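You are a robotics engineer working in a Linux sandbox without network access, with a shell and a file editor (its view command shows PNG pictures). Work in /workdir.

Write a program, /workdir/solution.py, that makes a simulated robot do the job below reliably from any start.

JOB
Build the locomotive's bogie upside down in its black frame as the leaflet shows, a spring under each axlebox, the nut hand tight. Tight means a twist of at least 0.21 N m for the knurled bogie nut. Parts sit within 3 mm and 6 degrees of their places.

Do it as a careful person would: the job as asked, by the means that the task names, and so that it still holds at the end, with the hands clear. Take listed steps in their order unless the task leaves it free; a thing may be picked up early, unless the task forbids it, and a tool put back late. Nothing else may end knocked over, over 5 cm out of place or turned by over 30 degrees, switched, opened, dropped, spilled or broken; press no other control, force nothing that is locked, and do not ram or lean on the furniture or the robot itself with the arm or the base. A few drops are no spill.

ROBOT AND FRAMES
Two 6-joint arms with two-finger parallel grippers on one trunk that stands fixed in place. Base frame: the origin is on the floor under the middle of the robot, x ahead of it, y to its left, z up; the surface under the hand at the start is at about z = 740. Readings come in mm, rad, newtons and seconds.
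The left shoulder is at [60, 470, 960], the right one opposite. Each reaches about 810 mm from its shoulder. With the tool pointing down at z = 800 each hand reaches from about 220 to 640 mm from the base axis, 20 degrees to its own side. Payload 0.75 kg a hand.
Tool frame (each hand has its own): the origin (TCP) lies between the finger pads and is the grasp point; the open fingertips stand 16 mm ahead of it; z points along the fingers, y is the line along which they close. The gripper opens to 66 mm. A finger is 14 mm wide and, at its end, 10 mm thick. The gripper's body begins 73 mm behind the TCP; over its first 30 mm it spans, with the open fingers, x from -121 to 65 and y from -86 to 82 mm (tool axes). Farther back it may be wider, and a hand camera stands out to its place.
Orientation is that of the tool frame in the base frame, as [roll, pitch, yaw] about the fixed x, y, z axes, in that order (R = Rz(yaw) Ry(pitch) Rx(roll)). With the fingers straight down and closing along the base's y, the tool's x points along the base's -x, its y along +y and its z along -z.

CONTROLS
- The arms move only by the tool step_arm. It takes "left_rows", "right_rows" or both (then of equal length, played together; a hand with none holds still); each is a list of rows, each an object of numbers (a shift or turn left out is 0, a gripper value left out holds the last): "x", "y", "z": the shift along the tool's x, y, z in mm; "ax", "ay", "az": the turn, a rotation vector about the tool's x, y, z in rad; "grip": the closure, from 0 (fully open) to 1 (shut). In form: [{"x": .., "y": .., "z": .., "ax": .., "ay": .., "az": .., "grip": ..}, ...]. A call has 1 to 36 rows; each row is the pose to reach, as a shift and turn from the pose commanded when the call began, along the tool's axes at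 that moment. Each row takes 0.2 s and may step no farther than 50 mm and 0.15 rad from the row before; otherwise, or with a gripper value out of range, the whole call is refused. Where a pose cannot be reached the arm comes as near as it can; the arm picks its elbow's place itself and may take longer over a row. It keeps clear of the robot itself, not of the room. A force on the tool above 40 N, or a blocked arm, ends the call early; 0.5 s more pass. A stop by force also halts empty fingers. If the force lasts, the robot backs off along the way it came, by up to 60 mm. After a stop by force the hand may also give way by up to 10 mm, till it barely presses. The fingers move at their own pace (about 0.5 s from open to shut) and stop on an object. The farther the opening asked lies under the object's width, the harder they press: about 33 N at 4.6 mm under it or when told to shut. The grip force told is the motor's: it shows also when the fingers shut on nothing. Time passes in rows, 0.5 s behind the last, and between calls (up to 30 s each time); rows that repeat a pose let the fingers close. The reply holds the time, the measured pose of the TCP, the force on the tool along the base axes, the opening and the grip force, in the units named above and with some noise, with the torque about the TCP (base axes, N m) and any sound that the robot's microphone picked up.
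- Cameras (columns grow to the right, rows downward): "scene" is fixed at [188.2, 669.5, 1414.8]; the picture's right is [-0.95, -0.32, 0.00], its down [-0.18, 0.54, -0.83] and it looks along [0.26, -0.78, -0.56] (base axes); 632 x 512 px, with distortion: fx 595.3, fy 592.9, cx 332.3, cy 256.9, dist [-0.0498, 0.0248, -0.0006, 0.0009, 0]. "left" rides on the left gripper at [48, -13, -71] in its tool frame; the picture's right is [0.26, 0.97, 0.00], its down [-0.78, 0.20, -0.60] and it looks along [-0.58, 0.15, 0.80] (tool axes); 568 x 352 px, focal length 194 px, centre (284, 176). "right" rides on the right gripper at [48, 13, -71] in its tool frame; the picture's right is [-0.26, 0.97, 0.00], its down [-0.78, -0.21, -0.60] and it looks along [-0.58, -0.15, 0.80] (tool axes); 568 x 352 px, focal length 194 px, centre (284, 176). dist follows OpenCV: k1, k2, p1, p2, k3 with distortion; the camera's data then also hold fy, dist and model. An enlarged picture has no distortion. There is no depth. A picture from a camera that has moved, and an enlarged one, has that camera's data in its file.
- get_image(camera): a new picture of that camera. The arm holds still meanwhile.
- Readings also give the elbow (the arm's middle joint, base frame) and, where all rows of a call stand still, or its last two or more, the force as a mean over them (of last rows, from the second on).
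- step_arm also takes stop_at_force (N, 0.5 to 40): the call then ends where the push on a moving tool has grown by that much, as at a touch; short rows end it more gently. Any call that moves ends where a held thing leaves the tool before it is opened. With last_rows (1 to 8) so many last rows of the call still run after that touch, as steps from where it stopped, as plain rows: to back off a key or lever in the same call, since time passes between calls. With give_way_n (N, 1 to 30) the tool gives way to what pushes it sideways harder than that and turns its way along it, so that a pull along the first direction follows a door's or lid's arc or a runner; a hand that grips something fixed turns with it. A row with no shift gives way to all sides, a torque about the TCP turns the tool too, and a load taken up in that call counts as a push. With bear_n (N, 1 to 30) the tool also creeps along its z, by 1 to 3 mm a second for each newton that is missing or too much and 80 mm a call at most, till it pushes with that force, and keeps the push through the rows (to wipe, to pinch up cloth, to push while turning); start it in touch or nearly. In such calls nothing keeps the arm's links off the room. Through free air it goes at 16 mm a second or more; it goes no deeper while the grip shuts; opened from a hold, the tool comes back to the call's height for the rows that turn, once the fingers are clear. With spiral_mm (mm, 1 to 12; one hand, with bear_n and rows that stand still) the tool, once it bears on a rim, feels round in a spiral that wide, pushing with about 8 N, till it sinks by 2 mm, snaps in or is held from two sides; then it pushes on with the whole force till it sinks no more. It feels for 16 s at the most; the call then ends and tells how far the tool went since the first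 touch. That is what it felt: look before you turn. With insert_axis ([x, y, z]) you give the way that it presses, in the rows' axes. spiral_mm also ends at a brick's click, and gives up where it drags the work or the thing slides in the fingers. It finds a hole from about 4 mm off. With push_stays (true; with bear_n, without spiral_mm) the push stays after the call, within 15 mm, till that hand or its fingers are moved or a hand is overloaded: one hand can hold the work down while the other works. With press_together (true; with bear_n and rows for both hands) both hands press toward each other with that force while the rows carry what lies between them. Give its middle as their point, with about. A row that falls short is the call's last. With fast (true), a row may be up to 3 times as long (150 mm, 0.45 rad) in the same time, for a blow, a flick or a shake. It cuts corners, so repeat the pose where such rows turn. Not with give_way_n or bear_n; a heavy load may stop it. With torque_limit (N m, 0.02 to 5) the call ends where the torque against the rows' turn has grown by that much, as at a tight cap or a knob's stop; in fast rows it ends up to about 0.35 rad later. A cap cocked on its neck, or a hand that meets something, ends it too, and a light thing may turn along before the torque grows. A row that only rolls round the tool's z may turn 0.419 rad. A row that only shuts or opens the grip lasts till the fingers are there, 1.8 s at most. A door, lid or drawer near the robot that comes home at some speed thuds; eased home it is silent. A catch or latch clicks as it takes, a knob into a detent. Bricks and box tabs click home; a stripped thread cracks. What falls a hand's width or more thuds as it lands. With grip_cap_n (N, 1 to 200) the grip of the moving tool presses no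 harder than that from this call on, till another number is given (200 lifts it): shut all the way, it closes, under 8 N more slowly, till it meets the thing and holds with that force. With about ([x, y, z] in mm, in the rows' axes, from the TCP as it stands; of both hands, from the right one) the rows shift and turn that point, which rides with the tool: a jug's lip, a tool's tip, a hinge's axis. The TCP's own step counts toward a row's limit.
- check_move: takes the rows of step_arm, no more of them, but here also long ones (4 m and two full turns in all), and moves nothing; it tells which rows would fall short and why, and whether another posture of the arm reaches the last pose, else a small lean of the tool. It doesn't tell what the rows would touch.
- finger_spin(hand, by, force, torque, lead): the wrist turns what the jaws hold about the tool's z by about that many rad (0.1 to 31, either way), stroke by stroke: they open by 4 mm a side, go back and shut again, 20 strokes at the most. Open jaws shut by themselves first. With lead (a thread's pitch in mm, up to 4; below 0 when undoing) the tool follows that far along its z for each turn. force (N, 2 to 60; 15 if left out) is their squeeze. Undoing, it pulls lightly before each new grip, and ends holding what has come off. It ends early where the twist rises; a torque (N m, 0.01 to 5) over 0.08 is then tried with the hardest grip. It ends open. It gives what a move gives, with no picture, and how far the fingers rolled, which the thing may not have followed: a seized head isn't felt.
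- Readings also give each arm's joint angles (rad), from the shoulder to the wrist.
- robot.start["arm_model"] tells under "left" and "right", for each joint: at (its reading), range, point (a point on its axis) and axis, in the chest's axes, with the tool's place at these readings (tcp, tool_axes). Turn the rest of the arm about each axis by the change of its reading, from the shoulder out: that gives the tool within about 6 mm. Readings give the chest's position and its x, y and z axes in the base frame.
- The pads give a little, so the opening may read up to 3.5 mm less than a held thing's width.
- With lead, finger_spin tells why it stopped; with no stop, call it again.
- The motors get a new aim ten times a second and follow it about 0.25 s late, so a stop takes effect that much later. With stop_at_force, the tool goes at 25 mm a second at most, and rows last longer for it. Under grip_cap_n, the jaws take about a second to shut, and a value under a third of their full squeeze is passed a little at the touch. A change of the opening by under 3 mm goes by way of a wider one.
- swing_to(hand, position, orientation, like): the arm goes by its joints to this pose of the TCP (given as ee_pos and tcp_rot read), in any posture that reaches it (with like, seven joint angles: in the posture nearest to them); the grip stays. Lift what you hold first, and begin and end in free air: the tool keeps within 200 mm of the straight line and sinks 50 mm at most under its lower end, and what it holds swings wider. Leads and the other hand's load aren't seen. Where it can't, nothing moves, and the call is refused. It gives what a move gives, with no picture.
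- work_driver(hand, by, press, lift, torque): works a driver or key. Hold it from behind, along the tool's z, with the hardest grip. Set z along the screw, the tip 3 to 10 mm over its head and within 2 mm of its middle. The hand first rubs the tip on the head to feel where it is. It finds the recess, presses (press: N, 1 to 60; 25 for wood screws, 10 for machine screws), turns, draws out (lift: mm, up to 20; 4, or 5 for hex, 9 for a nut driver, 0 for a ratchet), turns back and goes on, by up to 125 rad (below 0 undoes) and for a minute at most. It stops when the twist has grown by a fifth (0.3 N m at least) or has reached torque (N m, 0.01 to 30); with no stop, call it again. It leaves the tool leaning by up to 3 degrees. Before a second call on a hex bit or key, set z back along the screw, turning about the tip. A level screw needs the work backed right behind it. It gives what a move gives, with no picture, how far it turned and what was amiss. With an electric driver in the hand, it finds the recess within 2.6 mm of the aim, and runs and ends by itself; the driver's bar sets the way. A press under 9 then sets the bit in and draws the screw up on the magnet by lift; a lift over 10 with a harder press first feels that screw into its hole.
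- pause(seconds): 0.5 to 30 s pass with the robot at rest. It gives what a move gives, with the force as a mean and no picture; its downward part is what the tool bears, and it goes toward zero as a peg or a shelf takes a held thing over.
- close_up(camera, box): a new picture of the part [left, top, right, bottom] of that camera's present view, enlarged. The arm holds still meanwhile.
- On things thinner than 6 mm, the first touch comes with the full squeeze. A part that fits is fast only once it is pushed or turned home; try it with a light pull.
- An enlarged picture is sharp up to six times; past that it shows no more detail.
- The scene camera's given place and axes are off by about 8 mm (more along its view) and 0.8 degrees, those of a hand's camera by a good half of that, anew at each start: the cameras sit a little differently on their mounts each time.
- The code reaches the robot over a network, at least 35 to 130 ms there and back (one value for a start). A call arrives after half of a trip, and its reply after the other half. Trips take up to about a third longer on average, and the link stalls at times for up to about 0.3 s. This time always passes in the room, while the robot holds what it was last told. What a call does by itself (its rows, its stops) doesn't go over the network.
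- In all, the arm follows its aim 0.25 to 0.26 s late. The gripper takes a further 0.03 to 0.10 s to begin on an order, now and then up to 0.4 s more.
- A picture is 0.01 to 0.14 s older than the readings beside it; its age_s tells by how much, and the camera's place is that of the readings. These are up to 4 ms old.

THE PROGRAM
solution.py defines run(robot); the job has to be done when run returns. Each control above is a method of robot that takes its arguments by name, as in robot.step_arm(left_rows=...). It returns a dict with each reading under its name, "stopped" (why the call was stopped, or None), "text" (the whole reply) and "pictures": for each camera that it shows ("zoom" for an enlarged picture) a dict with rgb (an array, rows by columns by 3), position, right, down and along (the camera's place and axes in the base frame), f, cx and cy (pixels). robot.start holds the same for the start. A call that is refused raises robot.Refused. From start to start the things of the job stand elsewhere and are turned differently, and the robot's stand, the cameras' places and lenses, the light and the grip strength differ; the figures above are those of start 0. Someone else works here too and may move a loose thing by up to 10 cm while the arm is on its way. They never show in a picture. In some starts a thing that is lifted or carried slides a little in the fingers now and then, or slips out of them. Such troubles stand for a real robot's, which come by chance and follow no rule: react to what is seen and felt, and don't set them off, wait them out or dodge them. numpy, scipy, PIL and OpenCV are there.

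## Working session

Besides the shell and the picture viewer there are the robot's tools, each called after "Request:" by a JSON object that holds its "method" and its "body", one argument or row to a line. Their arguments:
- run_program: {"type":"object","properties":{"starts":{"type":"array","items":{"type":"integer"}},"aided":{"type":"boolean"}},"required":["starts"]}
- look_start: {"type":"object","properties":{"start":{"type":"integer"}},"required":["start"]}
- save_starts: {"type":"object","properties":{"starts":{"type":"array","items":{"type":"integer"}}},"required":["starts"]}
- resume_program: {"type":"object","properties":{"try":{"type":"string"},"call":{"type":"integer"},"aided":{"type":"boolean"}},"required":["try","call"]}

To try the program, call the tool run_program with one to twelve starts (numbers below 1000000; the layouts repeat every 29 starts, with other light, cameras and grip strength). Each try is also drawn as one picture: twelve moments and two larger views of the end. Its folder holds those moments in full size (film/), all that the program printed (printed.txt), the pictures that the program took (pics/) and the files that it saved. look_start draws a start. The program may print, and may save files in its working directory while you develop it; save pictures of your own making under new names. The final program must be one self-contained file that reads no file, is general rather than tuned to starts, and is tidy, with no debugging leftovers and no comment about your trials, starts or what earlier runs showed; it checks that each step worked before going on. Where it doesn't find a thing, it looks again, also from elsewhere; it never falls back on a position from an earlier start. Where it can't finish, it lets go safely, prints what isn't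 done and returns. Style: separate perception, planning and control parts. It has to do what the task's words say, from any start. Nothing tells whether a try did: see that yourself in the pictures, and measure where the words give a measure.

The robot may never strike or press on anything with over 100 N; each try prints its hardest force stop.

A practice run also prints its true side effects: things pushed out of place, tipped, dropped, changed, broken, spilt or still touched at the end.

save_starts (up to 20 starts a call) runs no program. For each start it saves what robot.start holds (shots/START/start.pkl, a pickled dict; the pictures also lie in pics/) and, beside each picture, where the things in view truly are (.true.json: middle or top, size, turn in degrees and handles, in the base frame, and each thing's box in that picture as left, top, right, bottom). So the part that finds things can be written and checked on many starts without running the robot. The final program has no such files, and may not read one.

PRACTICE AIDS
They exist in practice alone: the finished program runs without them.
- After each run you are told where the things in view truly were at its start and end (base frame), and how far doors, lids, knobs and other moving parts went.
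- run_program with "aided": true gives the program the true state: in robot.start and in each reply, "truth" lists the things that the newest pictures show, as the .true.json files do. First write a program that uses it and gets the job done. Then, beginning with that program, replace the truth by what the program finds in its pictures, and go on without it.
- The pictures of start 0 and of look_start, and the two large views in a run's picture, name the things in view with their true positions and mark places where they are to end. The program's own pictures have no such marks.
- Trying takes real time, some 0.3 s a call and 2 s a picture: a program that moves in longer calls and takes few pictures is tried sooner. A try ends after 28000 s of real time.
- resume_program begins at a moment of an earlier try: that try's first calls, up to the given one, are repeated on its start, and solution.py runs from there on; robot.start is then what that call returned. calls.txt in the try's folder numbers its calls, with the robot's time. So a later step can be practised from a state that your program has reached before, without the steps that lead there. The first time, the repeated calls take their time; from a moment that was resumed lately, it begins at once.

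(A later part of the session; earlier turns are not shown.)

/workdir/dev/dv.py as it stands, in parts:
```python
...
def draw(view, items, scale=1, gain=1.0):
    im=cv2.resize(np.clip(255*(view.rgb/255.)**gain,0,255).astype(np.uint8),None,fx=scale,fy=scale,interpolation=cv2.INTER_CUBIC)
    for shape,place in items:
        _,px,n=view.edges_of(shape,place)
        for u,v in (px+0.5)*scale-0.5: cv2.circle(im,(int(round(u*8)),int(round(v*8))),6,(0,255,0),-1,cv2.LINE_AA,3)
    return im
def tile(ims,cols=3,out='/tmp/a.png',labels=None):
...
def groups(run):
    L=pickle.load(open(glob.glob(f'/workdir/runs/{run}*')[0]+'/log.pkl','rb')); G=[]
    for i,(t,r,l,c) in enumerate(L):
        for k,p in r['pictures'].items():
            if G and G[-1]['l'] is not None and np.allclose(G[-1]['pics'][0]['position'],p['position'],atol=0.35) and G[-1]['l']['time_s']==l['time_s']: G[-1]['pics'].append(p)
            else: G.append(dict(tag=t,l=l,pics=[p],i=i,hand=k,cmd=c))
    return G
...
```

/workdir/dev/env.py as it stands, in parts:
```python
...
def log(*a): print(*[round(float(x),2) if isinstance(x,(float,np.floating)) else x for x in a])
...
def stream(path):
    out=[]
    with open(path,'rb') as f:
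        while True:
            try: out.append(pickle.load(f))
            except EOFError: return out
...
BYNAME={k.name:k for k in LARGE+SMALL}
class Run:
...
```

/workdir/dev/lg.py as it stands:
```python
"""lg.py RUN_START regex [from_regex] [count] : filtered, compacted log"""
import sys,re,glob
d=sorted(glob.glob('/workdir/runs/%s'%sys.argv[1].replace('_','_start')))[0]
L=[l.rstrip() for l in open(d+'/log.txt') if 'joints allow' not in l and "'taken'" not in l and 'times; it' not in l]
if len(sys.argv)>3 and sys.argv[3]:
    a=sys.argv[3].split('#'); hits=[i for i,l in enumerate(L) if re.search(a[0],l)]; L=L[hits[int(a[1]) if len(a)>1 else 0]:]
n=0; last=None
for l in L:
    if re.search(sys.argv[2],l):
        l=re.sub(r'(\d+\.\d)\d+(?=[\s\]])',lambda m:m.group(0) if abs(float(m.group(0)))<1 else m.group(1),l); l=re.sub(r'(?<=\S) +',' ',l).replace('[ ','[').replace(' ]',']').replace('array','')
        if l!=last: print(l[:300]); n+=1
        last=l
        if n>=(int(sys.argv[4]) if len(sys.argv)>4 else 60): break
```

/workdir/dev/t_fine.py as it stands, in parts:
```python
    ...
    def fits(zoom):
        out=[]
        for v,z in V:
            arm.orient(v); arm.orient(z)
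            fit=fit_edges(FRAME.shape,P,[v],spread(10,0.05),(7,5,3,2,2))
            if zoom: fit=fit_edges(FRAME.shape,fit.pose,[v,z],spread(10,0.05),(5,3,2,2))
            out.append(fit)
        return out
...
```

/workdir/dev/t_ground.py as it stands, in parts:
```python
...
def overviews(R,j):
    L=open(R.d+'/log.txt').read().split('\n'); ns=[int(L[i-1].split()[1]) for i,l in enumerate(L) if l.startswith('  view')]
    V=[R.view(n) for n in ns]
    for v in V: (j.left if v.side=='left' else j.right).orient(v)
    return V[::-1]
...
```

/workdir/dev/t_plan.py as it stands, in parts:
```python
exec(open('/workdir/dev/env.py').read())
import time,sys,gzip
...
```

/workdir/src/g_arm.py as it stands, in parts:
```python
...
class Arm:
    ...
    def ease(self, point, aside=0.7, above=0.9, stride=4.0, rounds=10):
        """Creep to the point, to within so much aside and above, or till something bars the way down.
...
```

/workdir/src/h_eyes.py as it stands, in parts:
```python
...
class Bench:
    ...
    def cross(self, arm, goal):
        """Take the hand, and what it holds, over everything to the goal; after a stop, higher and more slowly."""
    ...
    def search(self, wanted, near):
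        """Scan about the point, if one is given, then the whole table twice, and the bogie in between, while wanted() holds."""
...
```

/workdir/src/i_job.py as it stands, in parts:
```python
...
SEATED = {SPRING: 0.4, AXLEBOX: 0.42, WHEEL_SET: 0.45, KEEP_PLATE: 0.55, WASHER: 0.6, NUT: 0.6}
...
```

```bash
cd /workdir && for s in 58 59 60 61 62 63 64 65 66 67; do echo "== $s"; python3 dev/lg.py 062_$s 'TROUBLE|DRAGGED|ASTRAY|BARRED|LOST|UNSEAT|DEAD|LEAVE|PRESSED|LEVELLED|FINISHED|UNDO|force on the tool' | cut -c1-130 | head -12; done; sed -n 268,340p src/f_task.py
```

```text
== 58
FINISHED t 1284.0 cpu 182.9
== 59
LOST axlebox [398.0 59.9 761.0]
  LEVELLED [-0.51 -0.87 3.2] [2.5 5.5 -0.29] [-12.9, -2.1, 0.1]
FINISHED t 1634.7 cpu 252.0
== 60
LOST spring [347.5 -9.3 747.]
  BARRED 4.58
TROUBLE the axlebox has left the fingers
LOST axlebox [421.0 129.0 844.0]
  LEVELLED [-1.2 -2.0 2.4] [-5.3 -0.92 -0.61] [-8.9, -6.1, -1.0]
  LEAVE keep plate
TROUBLE the keep plate has left the fingers
LOST keep plate [626.9 -448.4 756.0]
  BARRED 23.81
TROUBLE the nut has left the fingers
LOST nut [501.2 -176.6 854.7]
FINISHED t 1668.5 cpu 220.7
== 61
FINISHED t 1287.7 cpu 240.0
== 62
  LEVELLED [-0.74 0. 3.3] [-4.6 4.3 0.14] [-8.2, -5.4, -1.6]
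  LEVELLED [-1.1 -0.94 2.6] [-3.8 4.1 -0.74] [-9.7, -2.8, 1.0]
FINISHED t 1464.0 cpu 174.8
== 63
LOST spring [277.0 -270.6 747.]
  BARRED 22.44
TROUBLE the wheel set has left the fingers
LOST wheel set [405.3 -23.9 891.1]
  BARRED 14.8
FINISHED t 1257.0 cpu 185.9
== 64
FINISHED t 1214.0 cpu 201.1
== 65
  DRAGGED parts board [-12.9 7.5 0.] [-9.8 10.5 -0.]
  LEVELLED [0.02 1.1 6.4] [5.2 1.8 0.93] [-1.2, 0.6, -12.8]
  BARRED 11.65
FINISHED t 1500.4 cpu 214.7
== 66
  BARRED 18.51
TROUBLE the wheel set has left the fingers
LOST wheel set [561.5 76.9 872.0]
TROUBLE the wheel set has left the fingers
LOST wheel set [416.2 48.0 856.1]
  ASTRAY wheel set [164, 166, 168] 0.02 [-25.5 63.1 78.2] 9.17
  ASTRAY wheel set [188, 190, 192] 0.24 [22.2 76.1 48.8] 19.6
  ASTRAY wheel set [226, 228, 230] 0.17 [-6.5 70.1 75.3] 11.4
  ASTRAY wheel set [294, 296, 298] 0.04 [41.3 6.4 84.8] 10.35
DEAD END wheel set
  ASTRAY wheel set [350, 352, 354] 0.08 [20.9 30.3 93.9] 6.86
DEAD END wheel set
== 67
  BARRED 14.93
  LEVELLED [4.2 -0.35 8.8] [5.4 -1.7 0.46] [16.5, 1.1, -11.7]
  BARRED 17.34
FINISHED t 1441.5 cpu 184.7
        for tilt in (rad(10), rad(20)) if len(steep) else ():
            tipped = places[steep]
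            tipped[:, :3, :3] = Rotation.from_rotvec(tilt * hinges).as_matrix() @ tipped[:, :3, :3]
            index, places = np.r_[index, index[steep]], np.concatenate([places, tipped])
            costs = np.r_[costs, np.full(len(steep), 12 * tilt ** 2)]
        places = raised(places, -(places[:, 2, :3] @ kind.shape.vertices.T).min(1))
        tools = places @ grasps[index]
        lowest = (hand_points(tools, widths[index] + 9, OUTERMOST)[..., 2] - 2 * SKIN_ROOM[OUTERMOST]).min(1)
        drop = np.maximum(1.0 - lowest, 0)
        keep = (drop < (7 if kind is KEEP_PLATE else 5)) & (lean_of(tools) < MOST_LEAN)
        return index[keep], raised(places, drop)[keep], (costs + 0.4 * drop)[keep]

    def best_move(self, arm, part, start, rest, sites, site_costs, seat=None, held=None, ignoring=(), askew=False):
        """The cheapest move of the part from the start onto one of the sites (level poses), or None.

        Reach is reckoned for all pairs of grasp and site; the room around them only for the most
        promising ones. With held (a move under way), the grasp is given.
        """
        kind, start = part.kind, squared(part.kind, start)
        others = self.stock.room(part, *ignoring)
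        room = others.with_body(kind.shape, start)
        grasps, widths, costs = (held.grasp[None], vec(held.width), vec(0)) if held else self.picks(arm, kind, start, others, askew)
        ways = pose(rotation=levelled(kind, start)[:3, :3])[None] if askew else stances(kind, rest)
        index, places, extra = self.settings(kind, grasps, widths, ways, rest, seat)
        if not len(index) or not len(sites):
            return None
        on_site = places @ grasps[index]
        samples, alike = sorts_of(on_site, 0.2)
        typical, sort = sorts_of(on_site[samples], 0.2 if seat else 40)
        placing = (self.placing_cost(arm, sites @ on_site[samples[typical], None], kind, seat) + site_costs)[sort]
        rise = seat.clear + 8 - seat.drop if seat else 25
        opening, release = np.full(len(grasps), held.opening if held else np.nan), np.full(placing.shape, np.nan)
        for effort in itertools.count():
            picking, unseen = costs[index] + extra, np.isnan(opening[index])
            hoped, checked = picking + placing.min(1)[alike], np.where(np.isnan(release), np.inf, placing)
            known = np.where(unseen, np.inf, picking + checked.min(1)[alike])
            if known.min() <= hoped.min() + 0.05 * effort or effort > 40:
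                break
            if unseen[hoped.argmin()]:
                batch = np.unique(index[cheapest(np.where(unseen, hoped, np.inf), 60 + 12 * effort)])
                more, opening[batch] = self.taking(arm, kind, start @ grasps[batch], widths[batch], room, others)
                costs[batch] += more
            else:
                lead = np.full(len(samples), np.inf)
                np.minimum.at(lead, alike[~unseen], picking[~unseen])
                batch = cheapest(np.where(np.isnan(release), lead[:, None] + placing, np.inf).ravel(), 60 + 12 * effort)
                batch = sample, site = np.unravel_index(batch, placing.shape)
                tools = sites[site] @ on_site[samples[sample]]
                more, release[batch] = self.leaving(arm, kind, tools, widths[index[samples[sample]]], others, rise)
                placing[batch] = self.placing_cost(arm, tools, kind, seat) + site_costs[site] + more
        row = known.argmin()
        if np.isinf(known[row]):
            return None
        chosen, site = index[row], checked[alike[row]].argmin()
        move = Move(arm, part, start, grasps[chosen], widths[chosen], (opening[chosen], release[alike[row], site]),
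                    sites[site] @ places[row], seat, known[row] - 0.8 * site_costs[site])
        move.askew = held.askew if held else askew
        return move

    def into_frame(self, part, start, seat, **options):
        sites = np.array([self.stock.frame.pose @ pose(seat.position, rot_z(rad(yaw))) for yaw in seat.yaws])
        return self.best_move(self.right, part, start, 0, sites, np.zeros(len(sites)), seat, **options)

    def free_sites(self, arm, part, rest, away_from=(), ignoring=()):
        """Bare level places where the arm may leave the part, and their costs.

        The right hand has to reach them, unless the part is only taken away from some points.
        """
        kind, room, spots = part.kind, self.stock.room(part, *ignoring), GRID[4::8, 4::8].reshape(-1, 2)
        reach = {a: np.linalg.norm(spots - a.chain.shoulder[:2], axis=1) for a in (arm, self.right)}
        costs = (np.maximum(reach[self.right] - 555, 0) / 50) ** 2
        costs = (np.minimum(costs, 5) if len(away_from) else costs) + (np.maximum(reach[arm] - 570, 0) / 90) ** 2
        costs += np.linalg.norm(spots - part.middle[:2], axis=1) / 500 + 30 / (at(room.ground.room, spots) + 1)
```

```bash
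cd /workdir && cat dev/env.py | head -70; python3 dev/lg.py 062_62 'PLAN|held|frame|ease|down|BARRED|SEATED|LEVEL|SHOVED' 'PLAN wheel set right seat' 34 | cut -c1-170
```

```text
import glob as _g
for _f in sorted(_g.glob('/workdir/src/*.py')): exec(compile(open(_f).read(),_f,'exec'))
for _f in ('devlib','dv','plot','truth'): exec(open('/workdir/dev/%s.py'%_f).read().split("if __name__")[0])
def log(*a): print(*[round(float(x),2) if isinstance(x,(float,np.floating)) else x for x in a])
def load(run):
    d=pickle.load(open(sorted(glob.glob(f'/workdir/runs/{run}*'))[0]+'/views.pkl','rb')); V=[]
    for e in d['views']:
        v=View(e['picture'],e['camera']); v.__dict__.update({k:e[k] for k in e if k not in('camera',)}); V.append(v)
    return V,d
def bright(rgb,g=0.7): return np.clip(255*(rgb/255.)**g,0,255).astype(np.uint8)
class FakeRobot:
    def __init__(s,n): s.start=pickle.load(open(f'/workdir/shots/{n}/start.pkl','rb'))
def arms_of(n):
    r=FakeRobot(n); return {s:Arm(r,s) for s in ('left','right')}
def greyed(v):
    g=np.stack(np.meshgrid(np.arange(0,568,4),np.arange(0,352,4)),-1).reshape(-1,2)
    seen=v.sees(v.eye+300*v.rays(g),-5); im=bright(v.rgb).copy()
    for u,w in g[~seen]: im[w,u]=(255,0,0)
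    return im
def calibrated8():
    V,d=load('008'); A=arms_of(0); vals,th=pickle.load(open('/workdir/dev/cal8.pkl','rb'))
    for a,v in zip(A.values(),vals): a.offsets,a.mount=v[:6].copy(),nudged(a.nominal_mount,v[6:])
    for v in V: A[v.side].orient(v)
    return V,flat_pose(*th['board'])
def ortho(v,P,x0,x1,y0,y1,z,res):
    X,Y=np.meshgrid(np.arange(x0,x1,res),np.arange(y1,y0,-res)); pts=apply(P,np.dstack([X,Y,X*0+z]))
    im=cv2.remap(bright(v.rgb),*v.project(pts).astype(np.float32).transpose(2,0,1),cv2.INTER_CUBIC)
    for x in np.arange(math.ceil(x0/20)*20,x1,20): u=int((x-x0)/res); cv2.line(im,(u,0),(u,6),(255,0,0)); cv2.putText(im,'%d'%x,(u-10,28),0,0.35,(255,0,0))
    for y in np.arange(math.ceil(y0/20)*20,y1,20): u=int((y1-y)/res); cv2.line(im,(0,u),(6,u),(255,0,0)); cv2.putText(im,'%d'%y,(8,u+4),0,0.35,(255,0,0))
    return im
def survey(n):
    """calibrated views of run 017, truth moved into the calibrated frame"""
    V,d=load('017_start%d'%n); A=arms_of(n)
    for a,v in zip(A.values(),d['cal']): a.offsets,a.mount=v[:6].copy(),nudged(a.nominal_mount,v[6:])
    for v in V: A[v.side].orient(v)
    B=flat_pose(*d['things']['board']); T=d['truth']; c=[t for t in T if t['name']=='bogie parts board'][0]['centre']
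    M=B@inverse(flat_pose(c[0],c[1],0))
    for t in T+[v.tag for v in V if isinstance(v.tag,dict)]: t['p']=apply(M,t['centre'])
    return V,B,T,A
SURVEYS=(1,3,4,6,7,10,12,13)
KIND={'bogie frame':FRAME,'bogie spring':SPRING,'bronze axlebox':AXLEBOX,'wheel set':WHEEL_SET,'keep plate':KEEP_PLATE,'thick washer':WASHER,'knurled bogie nut':NUT}
def stream(path):
    out=[]
    with open(path,'rb') as f:
        while True:
            try: out.append(pickle.load(f))
            except EOFError: return out
def rundir(run): return sorted(_g.glob('/workdir/runs/%s'%run.replace('_','_start')))[0]
BYNAME={k.name:k for k in LARGE+SMALL}
class Run:
    def __init__(s,run):
        s.d=rundir(run); s.raw={e['n']:e for f in _g.glob(s.d+'/views*.pks') for e in stream(f)}
        s.fits=stream(s.d+'/fits.pks') if os.path.exists(s.d+'/fits.pks') else []
    def view(s,n):
        e=s.raw[n]; v=View({**e['picture'],'rgb':cv2.imdecode(e['picture']['rgb'],1)},e['camera'])
        v.__dict__.update({k:e[k] for k in('tool','joints','gap','side','n')}); v.screens=[(fingers(round(v.gap)),v.tool,0.8)]; return v
    def job(s,k=-1): return load_job(sorted(_g.glob(s.d+'/job_*.pk'))[k])
    def show(s,ns,cols=4,size=300,half=None,overlay=True):
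        ims=[];lab=[]
        for n in ns:
            v=s.view(n); F=[f for f in s.fits if f[0]==n]
            if half and F: v=v.cut(F[0][2][:3,3],half,0.01)
            k=size/v.size[0]
            ims.append(draw(v,[(BYNAME[f[1]].shape,f[2]) for f in F] if overlay else [],k,0.7)); lab.append('%d %s'%(n,' '.join('%.2f'%f[3] for f in F)))
        tile(ims,cols,labels=lab)
PLAN wheel set right seat [383.9 -0.3 788.6] [363.6 -277.7 788.9] cost 0.74 lean [30.8 7.3] 13.0 27.0 33.0 [0. -0. 6.] t 876.5 cpu 114.7
  frame 0.79 1125 [2.1 2.5 0.77 0.77 0.13 0.02] z 740.27
    ease [3.3 1.5 -5.] [-0.27 -0.56 -5.7] [-4.6, -8.9, 4.1] 0
    ease [-0.27 -0.56 -5.] [-1.2 -1.6 -2.2] [-1.8, -2.2, 3.9] 0
    ease [-1.2 -1.6 -2.2] [0.01 0.08 0.7] [-0.1, -2.8, 2.9] 0
  held 0.55 403 [-0.06 -0.11 -0.35 -0.02 1.1 -0.17]
  frame 0.83 195 [-0.44 -0.64 -0.64 -0.16 -0.33 0.47] z 739.63
  held 0.57 405 [-0.04 -0.05 -0.03 0.01 -0.06 0.07]
  frame 0.77 360 [-0.17 0.49 0.66 0.26 0.64 -0.33] z 740.29
  held 0.57 408 [0. -0.03 -0.15 0. -0.02 0.03]
  frame 0.78 421 [0.35 -0.06 -0.27 0.16 -0.19 0.12] z 740.02
    ease [0.65 -1.4 -4.] [0.36 -0.83 -1.7] [0.3, 2.0, 0.9] 0
    ease [0.36 -0.83 -1.7] [-0.07 -0.51 -0.43] [1.4, 0.8, 0.4] 0
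    ease [-0.07 -0.51 0.] [0.33 -0.12 0.29] [-1.7, -0.2, -0.4] 0
    ease [0.33 -0.12 -4.5] [0.4 0.73 -2.8] [0.9, 1.4, 2.3] 0
    ease [0.4 0.73 -2.8] [0.28 0.37 0.08] [-2.2, -0.9, 3.1] 0
    ease [0.28 0.37 -1.9] [0.06 0.19 -0.72] [-0.3, -0.6, 3.1] 0
  down 9.52
  frame 0.74 1102 [-0.07 -0.36 0.1 -0.04 0.09 -0.36] z 740.12
  SEATED wheel set 0.65 509 [-1.7 -1.9 6.1 6.8 -7.2 -0.01]
    ease [0.66 1.9 -5.] [1.1 1.4 -1.3] [-1.8, -0.9, 3.2] 0
    ease [1.1 1.4 -1.3] [1.1 1.4 1.4] [-3.4, -2.2, 4.0] 0
    ease [1.1 1.4 0.] [0.15 0.71 1.4] [-0.9, -1.6, 3.2] 0
  LEVELLED [-0.74 0. 3.3] [-4.6 4.3 0.14] [-8.2, -5.4, -1.6]
  SHOVED 2.4 [1.9 1.5 -0.2] [-8.3, -5.1, -1.4]
  SHOVED 4.1 [3.2 2.6 -0.71] [-8.0, -6.7, -2.5]
  frame 0.73 1155 [-0.08 0.18 -0.4 -0.37 -0.12 -0.12] z 739.72
  SEATED wheel set 0.67 551 [0.68 0.18 0.32 0.2 -0.21 -0.13]
PLAN wheel set left table [472.0 275.1 779.4] [384. 0. 789.] cost 1.3 lean [27.9 26.8] 13.0 27.0 33.0 [-0. -0. 6.] t 920.5 cpu 134.5
    ease [6.4 1.4 -5.] [-0.18 0.15 -1.3] [-7.5, 5.1, 4.0] 0
    ease [-0.18 0.15 -1.3] [-0.79 0.94 -0.96] [-2.8, 1.4, 4.0] 0
    ease [-0.79 0.94 -0.96] [-0.54 -0.05 -0.26] [-4.3, 3.4, 2.8] 0
  held 0.5 344 [0.57 0.1 -0.54 0.06 -0.05 0.14]
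    ease [-0.12 1.0 -4.5] [1.3 -0.78 -2.1] [-3.0, 5.6, -0.3] 0
```

```bash
cd /workdir && cat > /tmp/wb.py <<'E'
exec(open('/workdir/dev/env.py').read())
import re
def arr(s): return np.array([float(x) for x in s.split()])
for d in sorted(_g.glob('runs/053_*')+_g.glob('runs/054_*')+_g.glob('runs/055_*')+_g.glob('runs/062_*')):
    L=open(d+'/log.txt').read().split('\n'); name=os.path.basename(d).replace('_start','_')
    raw=None; kind=None
    for i,l in enumerate(L):
        if l.startswith('PLAN'): kind=l[5:14]; view=None; down=None; ease=[]; barred=0; plan=l
        if kind!='wheel set': continue
        if l.startswith('    view'): last=int(l.split()[1])
        if l.startswith('  held'): view=last; hs=float(l.split()[1]); ease=[]
        if l.startswith('  frame') and down is None: fr=l.split()[:3]; fz=l.split()[-1]
        if l.startswith('    ease') and down is None: ease.append(arr(re.findall(r'\[([^\]]*)\]',l)[1]))
        if l.startswith('  BARRED'): barred+=1
        if l.startswith('  down'): down=float(l.split()[1])
        if l.startswith('  SEATED') and down and view:
            if raw is None: raw={e['n']:(e['tool'],e['camera']) for f in _g.glob(d+'/views*.pks') for e in stream(f)}; fits=stream(d+'/fits.pks')
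            T=raw[view][0]; off=arr(re.findall(r'\[([^\]]*)\]',l)[0])
            held=[f for f in fits if f[0]==view][0][2]; ax=held[:3,2]*np.sign(held[:3,2]@T[:3,0])
            tilt=np.cross(off[3:],ax)[2]
            print(name,'down %.1f'%down,'b%d'%barred,'axial %5.1f z %4.1f tilt %5.1f'%(off[:3]@ax,off[2],tilt),'| ax in tool',ax@T[:3,:3],'hs',hs,*fr,'ease',np.array([e@ax for e in ease[-4:]]), 'HUNG' if abs(tilt)>5 else '')
            view=None
E
python3 /tmp/wb.py 2>&1 | cut -c1-190
```

```text
053_14 down 7.8 b0 axial   1.5 z -0.5 tilt   0.4 | ax in tool [ 0.99  0.   -0.14] hs 0.64 frame 0.82 509 ease [ 0.05  0.19  0.49 -0.34] 
053_14 down 9.0 b0 axial   0.8 z  0.6 tilt   0.4 | ax in tool [ 0.97  0.   -0.26] hs 0.63 frame? 0.59 331 ease [-1.19 -0.49  0.19  0.09] 
053_15 down 9.4 b1 axial  -0.3 z -0.3 tilt  -0.2 | ax in tool [0.91 0.   0.42] hs 0.73 frame 0.75 651 ease [-1.15  0.82  0.81  0.91] 
053_15 down 9.7 b0 axial   0.2 z -0.0 tilt   0.2 | ax in tool [ 1.   -0.    0.03] hs 0.63 frame 0.79 681 ease [0.13 0.11 0.07 0.19] 
053_16 down 7.3 b0 axial   0.8 z -0.2 tilt  -0.0 | ax in tool [ 0.96 -0.   -0.27] hs 0.51 frame? 0.61 233 ease [-0.31 -0.31 -0.2  -0.09] 
053_16 down 9.2 b0 axial  -0.3 z -0.9 tilt   0.0 | ax in tool [ 0.96 -0.   -0.27] hs 0.5 frame? 0.59 297 ease [-0.14 -0.68 -0.47  0.37] 
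053_18 down 8.4 b0 axial   1.0 z  0.6 tilt  -0.0 | ax in tool [ 0.92  0.   -0.39] hs 0.57 frame 0.87 215 ease [-0.25 -0.25 -0.33  0.12] 
053_18 down 9.4 b0 axial   1.4 z  0.4 tilt  -0.3 | ax in tool [ 0.96  0.   -0.28] hs 0.57 frame 0.78 252 ease [-0.4  -0.14  0.66  0.79] 
053_19 down 9.1 b0 axial   0.6 z -1.1 tilt   0.1 | ax in tool [ 1.   -0.    0.04] hs 0.73 frame 0.78 702 ease [-0.09  0.34  0.11  0.55] 
053_19 down 9.4 b0 axial   1.2 z -0.4 tilt   0.3 | ax in tool [ 0.99  0.   -0.13] hs 0.67 frame 0.85 209 ease [ 0.34  0.25  0.58 -0.13] 
054_22 down 9.5 b0 axial   0.5 z -0.2 tilt   0.2 | ax in tool [ 0.97 -0.    0.26] hs 0.66 frame 0.76 426 ease [-0.39  0.39  0.47  0.36] 
054_22 down 9.6 b0 axial   0.4 z  0.1 tilt   0.1 | ax in tool [ 0.99  0.   -0.14] hs 0.64 frame 0.81 257 ease [-0.2  -0.15 -0.55 -0.57] 
054_23 down 7.9 b0 axial   1.4 z  0.2 tilt   0.2 | ax in tool [ 0.99  0.   -0.13] hs 0.59 frame 0.85 203 ease [-1.15  0.32 -0.2  -0.7 ] 
054_23 down 8.6 b0 axial   1.6 z -0.1 tilt   1.0 | ax in tool [ 0.99  0.   -0.13] hs 0.62 frame 0.82 549 ease [-0.55 -0.45 -0.43 -0.09] 
055_46 down 9.5 b0 axial   1.1 z  0.1 tilt   0.1 | ax in tool [ 0.99  0.   -0.16] hs 0.48 frame? 0.83 38 ease [ 0.71  0.2  -0.04  0.26] 
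055_46 down 8.5 b0 axial   0.9 z -0.6 tilt   0.3 | ax in tool [ 0.99 -0.   -0.15] hs 0.52 frame 0.73 381 ease [-0.4  -0.2  -0.83 -0.87] 
055_49 down 9.0 b0 axial   3.4 z  2.1 tilt  -5.0 | ax in tool [ 0.9   0.   -0.44] hs 0.51 frame 0.72 267 ease [ 0.11  0.25 -0.32 -0.29] HUNG
055_49 down 9.4 b0 axial   0.8 z -0.6 tilt   0.2 | ax in tool [ 1.    0.01 -0.02] hs 0.64 frame 0.72 661 ease [ 0.83  0.17 -0.55 -0.12] 
055_49 down 7.8 b0 axial  -0.4 z -0.6 tilt  -0.2 | ax in tool [ 0.96  0.   -0.28] hs 0.59 frame? 0.51 441 ease [ 0.65  0.18 -0.4  -0.66] 
055_50 down 9.2 b0 axial  -0.6 z -1.2 tilt  -0.1 | ax in tool [ 0.96  0.01 -0.29] hs 0.55 frame 0.81 259 ease [ 1.62  0.4  -1.07  0.39] 
055_50 down 8.9 b0 axial  -0.6 z -0.5 tilt  -0.2 | ax in tool [ 0.96  0.   -0.28] hs 0.57 frame? 0.61 137 ease [-0.96 -0.03 -0.45 -0.15] 
055_51 down 8.5 b0 axial  -0.6 z  0.0 tilt   0.1 | ax in tool [ 0.96 -0.    0.27] hs 0.69 frame 0.8 446 ease [-1.65 -1.32  0.92  0.57] 
055_51 down 9.6 b0 axial   3.1 z  1.2 tilt  -3.7 | ax in tool [ 1.   -0.    0.03] hs 0.7 frame 0.77 720 ease [-0.   -0.15 -0.21 -0.3 ] 
055_51 down 9.2 b0 axial   0.0 z -3.8 tilt   1.8 | ax in tool [ 1.    0.01 -0.03] hs 0.71 frame 0.77 659 ease [0.25 0.61 0.43 0.44] 
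055_51 down 9.2 b0 axial   3.4 z  1.0 tilt  -4.3 | ax in tool [ 1.   -0.    0.01] hs 0.75 frame 0.77 792 ease [ 0.06  0.11 -0.13  0.04] 
055_51 down 9.6 b0 axial   3.4 z  1.6 tilt  -3.8 | ax in tool [ 1.   -0.01 -0.02] hs 0.64 frame 0.77 590 ease [-0.28 -0.08  0.04 -0.07] 
055_51 down 9.5 b0 axial   3.0 z  1.1 tilt  -3.8 | ax in tool [ 1. -0. -0.] hs 0.69 frame 0.78 779 ease [0.03 0.16 0.13 0.73] 
055_51 down 9.5 b0 axial   3.1 z  1.9 tilt  -4.4 | ax in tool [ 1.    0.01 -0.01] hs 0.73 frame 0.78 648 ease [-0.23 -0.13 -0.14  0.05] 
055_53 down 8.1 b0 axial   0.7 z -0.4 tilt   0.1 | ax in tool [ 0.95  0.   -0.3 ] hs 0.61 frame 0.84 314 ease [ 0.47 -0.11  0.29 -1.02] 
055_53 down 9.1 b0 axial   1.5 z  0.3 tilt   0.0 | ax in tool [ 0.99 -0.   -0.14] hs 0.62 frame 0.81 401 ease [1.   0.12 0.19 0.6 ] 
055_54 down 9.1 b0 axial   1.0 z  1.1 tilt   0.1 | ax in tool [1.   0.   0.01] hs 0.54 frame 0.71 708 ease [-1.09  0.05  0.83  0.61] 
055_54 down 9.4 b0 axial   1.4 z -0.8 tilt   0.3 | ax in tool [ 0.99 -0.   -0.12] hs 0.5 frame 0.74 417 ease [ 0.54 -0.33 -0.17 -0.51] 
055_55 down 8.3 b0 axial   0.3 z -0.2 tilt   0.2 | ax in tool [ 0.95  0.01 -0.31] hs 0.62 frame 0.78 299 ease [ 0.6  -0.04  0.51  0.72] 
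055_55 down 9.4 b0 axial   1.2 z -1.3 tilt   0.1 | ax in tool [ 0.99 -0.   -0.14] hs 0.62 frame 0.82 448 ease [ 0.59  0.31  0.22 -0.13] 
055_56 down 7.6 b0 axial   0.7 z  0.2 tilt  -0.4 | ax in tool [ 0.96  0.   -0.27] hs 0.64 frame 0.84 341 ease [ 0.17  0.04 -0.2  -0.  ] 
055_56 down 9.2 b0 axial   1.1 z -0.8 tilt   0.7 | ax in tool [ 0.96  0.   -0.29] hs 0.6 frame 0.77 285 ease [ 1.01 -0.25  0.59  0.65] 
055_57 down 9.0 b0 axial  -0.5 z -0.2 tilt   0.0 | ax in tool [ 1.   -0.   -0.04] hs 0.69 frame 0.76 699 ease [ 0.22 -0.13  0.29  0.4 ] 
055_57 down 8.9 b0 axial   1.2 z -0.4 tilt   0.5 | ax in tool [ 0.96 -0.   -0.27] hs 0.55 frame 0.75 240 ease [-0.64  0.56  0.04 -0.04] 
062_58 down 9.6 b0 axial   0.9 z  0.7 tilt   0.0 | ax in tool [ 0.95  0.01 -0.31] hs 0.6 frame 0.77 313 ease [-0.12 -0.35 -0.77 -0.83] 
062_58 down 8.6 b0 axial   1.6 z -0.5 tilt   0.2 | ax in tool [ 0.92 -0.   -0.4 ] hs 0.54 frame 0.78 186 ease [ 0.26 -0.01 -0.19 -0.16] 
062_59 down 9.3 b0 axial   0.5 z -0.1 tilt   0.2 | ax in tool [ 0.99  0.   -0.15] hs 0.6 frame 0.79 469 ease [-0.41 -0.94 -0.54 -0.63] 
062_59 down 9.5 b0 axial   2.8 z  5.1 tilt  -9.1 | ax in tool [ 0.99 -0.   -0.1 ] hs 0.52 frame 0.72 522 ease [0.39 0.43 0.36 0.  ] HUNG
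062_60 down 8.6 b0 axial  -1.1 z -0.1 tilt  -0.0 | ax in tool [ 0.01 -1.    0.01] hs 0.7 frame 0.78 444 ease [-0.04 -0.45  0.78  0.64] 
062_60 down 9.5 b0 axial   1.7 z  5.2 tilt  -8.5 | ax in tool [ 0.97  0.   -0.26] hs 0.63 frame 0.73 141 ease [-0.33 -0.3  -0.26 -0.36] HUNG
062_61 down 8.5 b0 axial  -0.1 z  0.7 tilt  -0.0 | ax in tool [ 1.   -0.   -0.01] hs 0.7 frame 0.73 700 ease [ 0.21  0.51 -0.52 -0.92] 
062_61 down 9.4 b0 axial  -0.4 z  0.0 tilt  -0.5 | ax in tool [1.   0.   0.01] hs 0.64 frame 0.76 661 ease [-0.06  1.33  1.51  0.14] 
062_62 down 9.5 b0 axial   2.5 z  6.2 tilt  -9.9 | ax in tool [ 0.99 -0.   -0.15] hs 0.57 frame 0.78 421 ease [-0.16 -0.76 -0.46 -0.17] HUNG
062_62 down 9.5 b0 axial   1.9 z  5.1 tilt  -9.2 | ax in tool [ 0.99 -0.   -0.16] hs 0.56 frame 0.81 380 ease [-0.11  0.33 -0.21 -0.44] HUNG
062_63 down 8.4 b0 axial   0.4 z  0.3 tilt  -0.0 | ax in tool [ 0.99 -0.   -0.13] hs 0.56 frame 0.8 305 ease [ 0.7   0.41  0.46 -0.13] 
062_63 down 9.1 b1 axial   0.8 z -0.4 tilt   0.2 | ax in tool [ 0.    1.   -0.01] hs 0.72 frame 0.79 361 ease [-0.    0.39 -0.55  0.09] 
062_64 down 9.3 b0 axial   0.8 z -0.6 tilt  -0.2 | ax in tool [ 0.95  0.   -0.32] hs 0.6 frame 0.81 250 ease [-0.91  0.11 -0.13 -0.36] 
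062_64 down 9.1 b0 axial   0.8 z -0.5 tilt   0.6 | ax in tool [ 0.96 -0.   -0.29] hs 0.56 frame 0.79 234 ease [ 0.02  1.01  0.42 -0.11] 
062_65 down 9.2 b0 axial   1.4 z  5.7 tilt  -8.9 | ax in tool [ 1.   -0.01  0.02] hs 0.7 frame 0.78 702 ease [-0.26 -0.17 -0.16 -0.39] HUNG
062_65 down 9.4 b0 axial   0.3 z -0.2 tilt   0.2 | ax in tool [ 0.96  0.   -0.29] hs 0.64 frame? 0.59 460 ease [ 0.11 -0.36 -0.28 -0.27] 
062_66 down 8.0 b0 axial  -0.1 z -0.8 tilt   0.4 | ax in tool [ 0.97  0.   -0.26] hs 0.62 frame 0.87 166 ease [ 0.22 -0.91 -0.92 -1.13] 
062_67 down 9.7 b1 axial  -1.4 z  6.2 tilt  10.0 | ax in tool [ 0.01 -1.   -0.  ] hs 0.74 frame 0.81 506 ease [1.22 1.5  1.6  1.71] HUNG
062_67 down 9.4 b0 axial   0.1 z -0.5 tilt   0.4 | ax in tool [ 1. -0.  0.] hs 0.7 frame 0.78 666 ease [-0.32 -1.15  0.86  0.65] 
```

```bash
cd /workdir && ls runs/062_start58 | grep -v '^job\|^views'; cat > /tmp/wb2.py <<'E'
import re,glob,os,numpy as np
np.set_printoptions(precision=2,suppress=True)
def arr(s): return np.array([float(x) for x in s.split()])
from collections import defaultdict
A=defaultdict(list)
for d in sorted(glob.glob('runs/048_*')+glob.glob('runs/05[0236789]_*')+glob.glob('runs/060_*')):
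    kind=None; seen=[]
    for l in open(d+'/log.txt'):
        if l.startswith('PLAN'): kind=re.match(r'PLAN (.*?) (left|right)',l).groups(); seen=[]
        m=re.search(r'true-fit \[([^\]]*)\]',l)
        if m and l.startswith('  held') and kind and kind[1]=='right' and float(l.split()[1])>0.45:
            v=arr(m.group(1))
            if np.abs(v).max()<5: A[kind[0],os.path.basename(d)].append(v)
for k in ('spring','axlebox','wheel set','keep plate','washer','nut'):
    M=np.array([np.mean(v,0) for (kk,d),v in A.items() if kk==k]); print(k,len(M),M.mean(0),M.std(0))
for (kk,d),v in A.items():
    if kk=='wheel set': print(d,len(v),np.mean(v,0), np.mean(A.get(('axlebox',d),[[np.nan]*3]),0))
E
python3 /tmp/wb2.py; grep -n "def wheel_set" -A22 src/b_shapes.py; grep -n "def fit_held" -A32 src/*.py | cut -d- -f3- | cut -c1-170
```

```text
calls.txt
film
film.png
fits.pks
lags.pks
log.txt
pics
printed.txt
solution.py
spring 20 [-0.2   0.07  0.22] [1.18 1.15 0.74]
axlebox 14 [0.48 0.07 0.18] [1.   1.11 0.93]
wheel set 13 [ 0.44  0.67 -0.11] [1.57 1.17 0.94]
keep plate 10 [-0.6   0.5   0.64] [1.91 0.81 0.94]
washer 9 [-0.63  0.1   0.96] [1.43 0.81 0.96]
nut 10 [-0.48  0.08  0.99] [1.41 0.91 1.1 ]
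048_start0 5 [ 0.57  1.55 -0.72] [0.13 0.42 0.75]
048_start5 3 [-2.37  3.25 -0.52] [-1.03 -3.2  -1.21]
048_start9 1 [ 2.99 -0.32 -0.53] [2.02 0.76 0.75]
050_start1 4 [ 0.66 -1.24 -0.43] [ 0.36 -0.09 -0.33]
050_start3 8 [-0.34  0.16 -0.55] [-0.1   1.04 -0.39]
050_start5 4 [-2.3   2.38 -1.06] [ 0.32 -0.14 -1.05]
050_start9 6 [0.31 1.6  0.6 ] [1.62 0.94 0.61]
052_start0 7 [0.51 0.44 0.06] [-0.14 -0.56  1.47]
052_start14 1 [2.06 0.02 0.85] [nan nan nan]
053_start15 8 [ 1.55  0.29 -0.8 ] [-0.32  1.07 -0.96]
053_start16 4 [1.41 0.29 2.47] [2.19 0.91 2.12]
053_start18 5 [-1.21  0.59  0.29] [-0.73  0.18 -0.15]
053_start19 7 [ 1.88 -0.26 -1.03] [ 1.1  -0.89  0.63]
93:def wheel_set_shape():
94-    """The axle lies along z."""
95-    shape = Shape(2.0)
96-    shape.lathe([(6.5, -15.6), (6.5, 15.6)])
97-    for side in (pose(), pose(rotation=rot_x(math.pi))):
98-        shape.lathe([(5, 16.6), (5, 42)], side, rings=[])
99-        shape.lathe([(39, 42), (39, 44.1)], side)
100-        shape.lathe([(36.7, 44.1), (36, 53)], side, rings=[1])
101-        for z in (42, 53):
102-            shape.ring(30.6, side @ pose(z * EZ))
103-    return shape.finish()
104-
105-
106-def keep_plate_shape():
107-    shape = Shape(1.5)
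108-    shape.box((-22, -36, -4), (22, 36, 4))
109-    shape.ring(4.35, pose(4 * EZ))
110-    for side in (1, -1):
111-        shape.ring(2.8, pose((0, 30 * side, 4)))
112-        for end in (1, -1):
113-            shape.box((22 * end, 24 * side, -4), (88 * end, 36 * side, -0.6))
114-    return shape.finish()
115-
src/d_stock.py:177:def fit_held(kind, view, grasp):
    """The fit of the part between the fingers, where it may have slid or swung from the given grasp."""
    expected, pad, slips = view.tool @ inverse(grasp), min(inverse(grasp)[2, 3], TIP - 4) * EZ, slips_of(kind)
    changes = np.tile(np.eye(4), (len(slips), 1, 1))
    changes[:, :3, :3] = Rotation.from_euler("y", slips[:, 2:], degrees=True).as_matrix()
    changes[:, :3, 3] = pad - changes[:, :3, :3] @ pad + slips[:, :2] @ np.array([EX, EZ])
    changes, unlikely = grasp @ changes @ inverse(grasp), 0.015 * np.linalg.norm(slips / (1.5, 2.5, 6 if kind in LARGE else 1.3), axis=1)
    view = view.cut(expected[:3, 3], 2.5 * kind.shape.radius + 12, 0.15)
    merit, fits = edge_support(kind.shape, expected, view, changes) - unlikely, []
    prior = turned_spread(view.tool, (1.0, 0.4, 0.3 if kind is SPRING else 0.7), (0.02, 0.05 if kind in LARGE else 0.015, 0.02))
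    for _ in range(4):
        best = merit.argmax()
        fit = fit_edges(kind.shape, expected @ changes[best], [view], prior, (3, 3, 2, 2))
        fits.append((fit.score - unlikely[best], fit))
        merit[(np.abs(slips - slips[best]) < (1.2, 2.2, 6)).all(1)] = -1
    fit = max(fits, key=lambda entry: entry[0])[1]
    fit.pose = aligned(kind, fit.pose, expected)
    return fit
```

```bash
cd /workdir && cat > /tmp/v.py <<'E'
exec(open('/workdir/dev/env.py').read())
R=Run('062_65')
ns=[f[0] for f in R.fits if f[1]=='wheel set']
L=open(R.d+'/log.txt').read().split('\n')
i=[k for k,l in enumerate(L) if l.startswith('  down 9.2') and any('wheel' in x for x in L[k:k+14])][0]
vs=[int(l.split()[1]) for l in L[:i] if l.startswith('    view')][-2:]
print(vs)
ims=[]
for n in vs:
    v=R.view(n); F=[f for f in R.fits if f[0] in vs]
    ims.append(draw(v,[(BYNAME[f[1]].shape,f[2]) for f in F],2.2,0.6))
tile(ims[:1],1)
E
python3 /tmp/v.py
```

```text
[142, 143]
```

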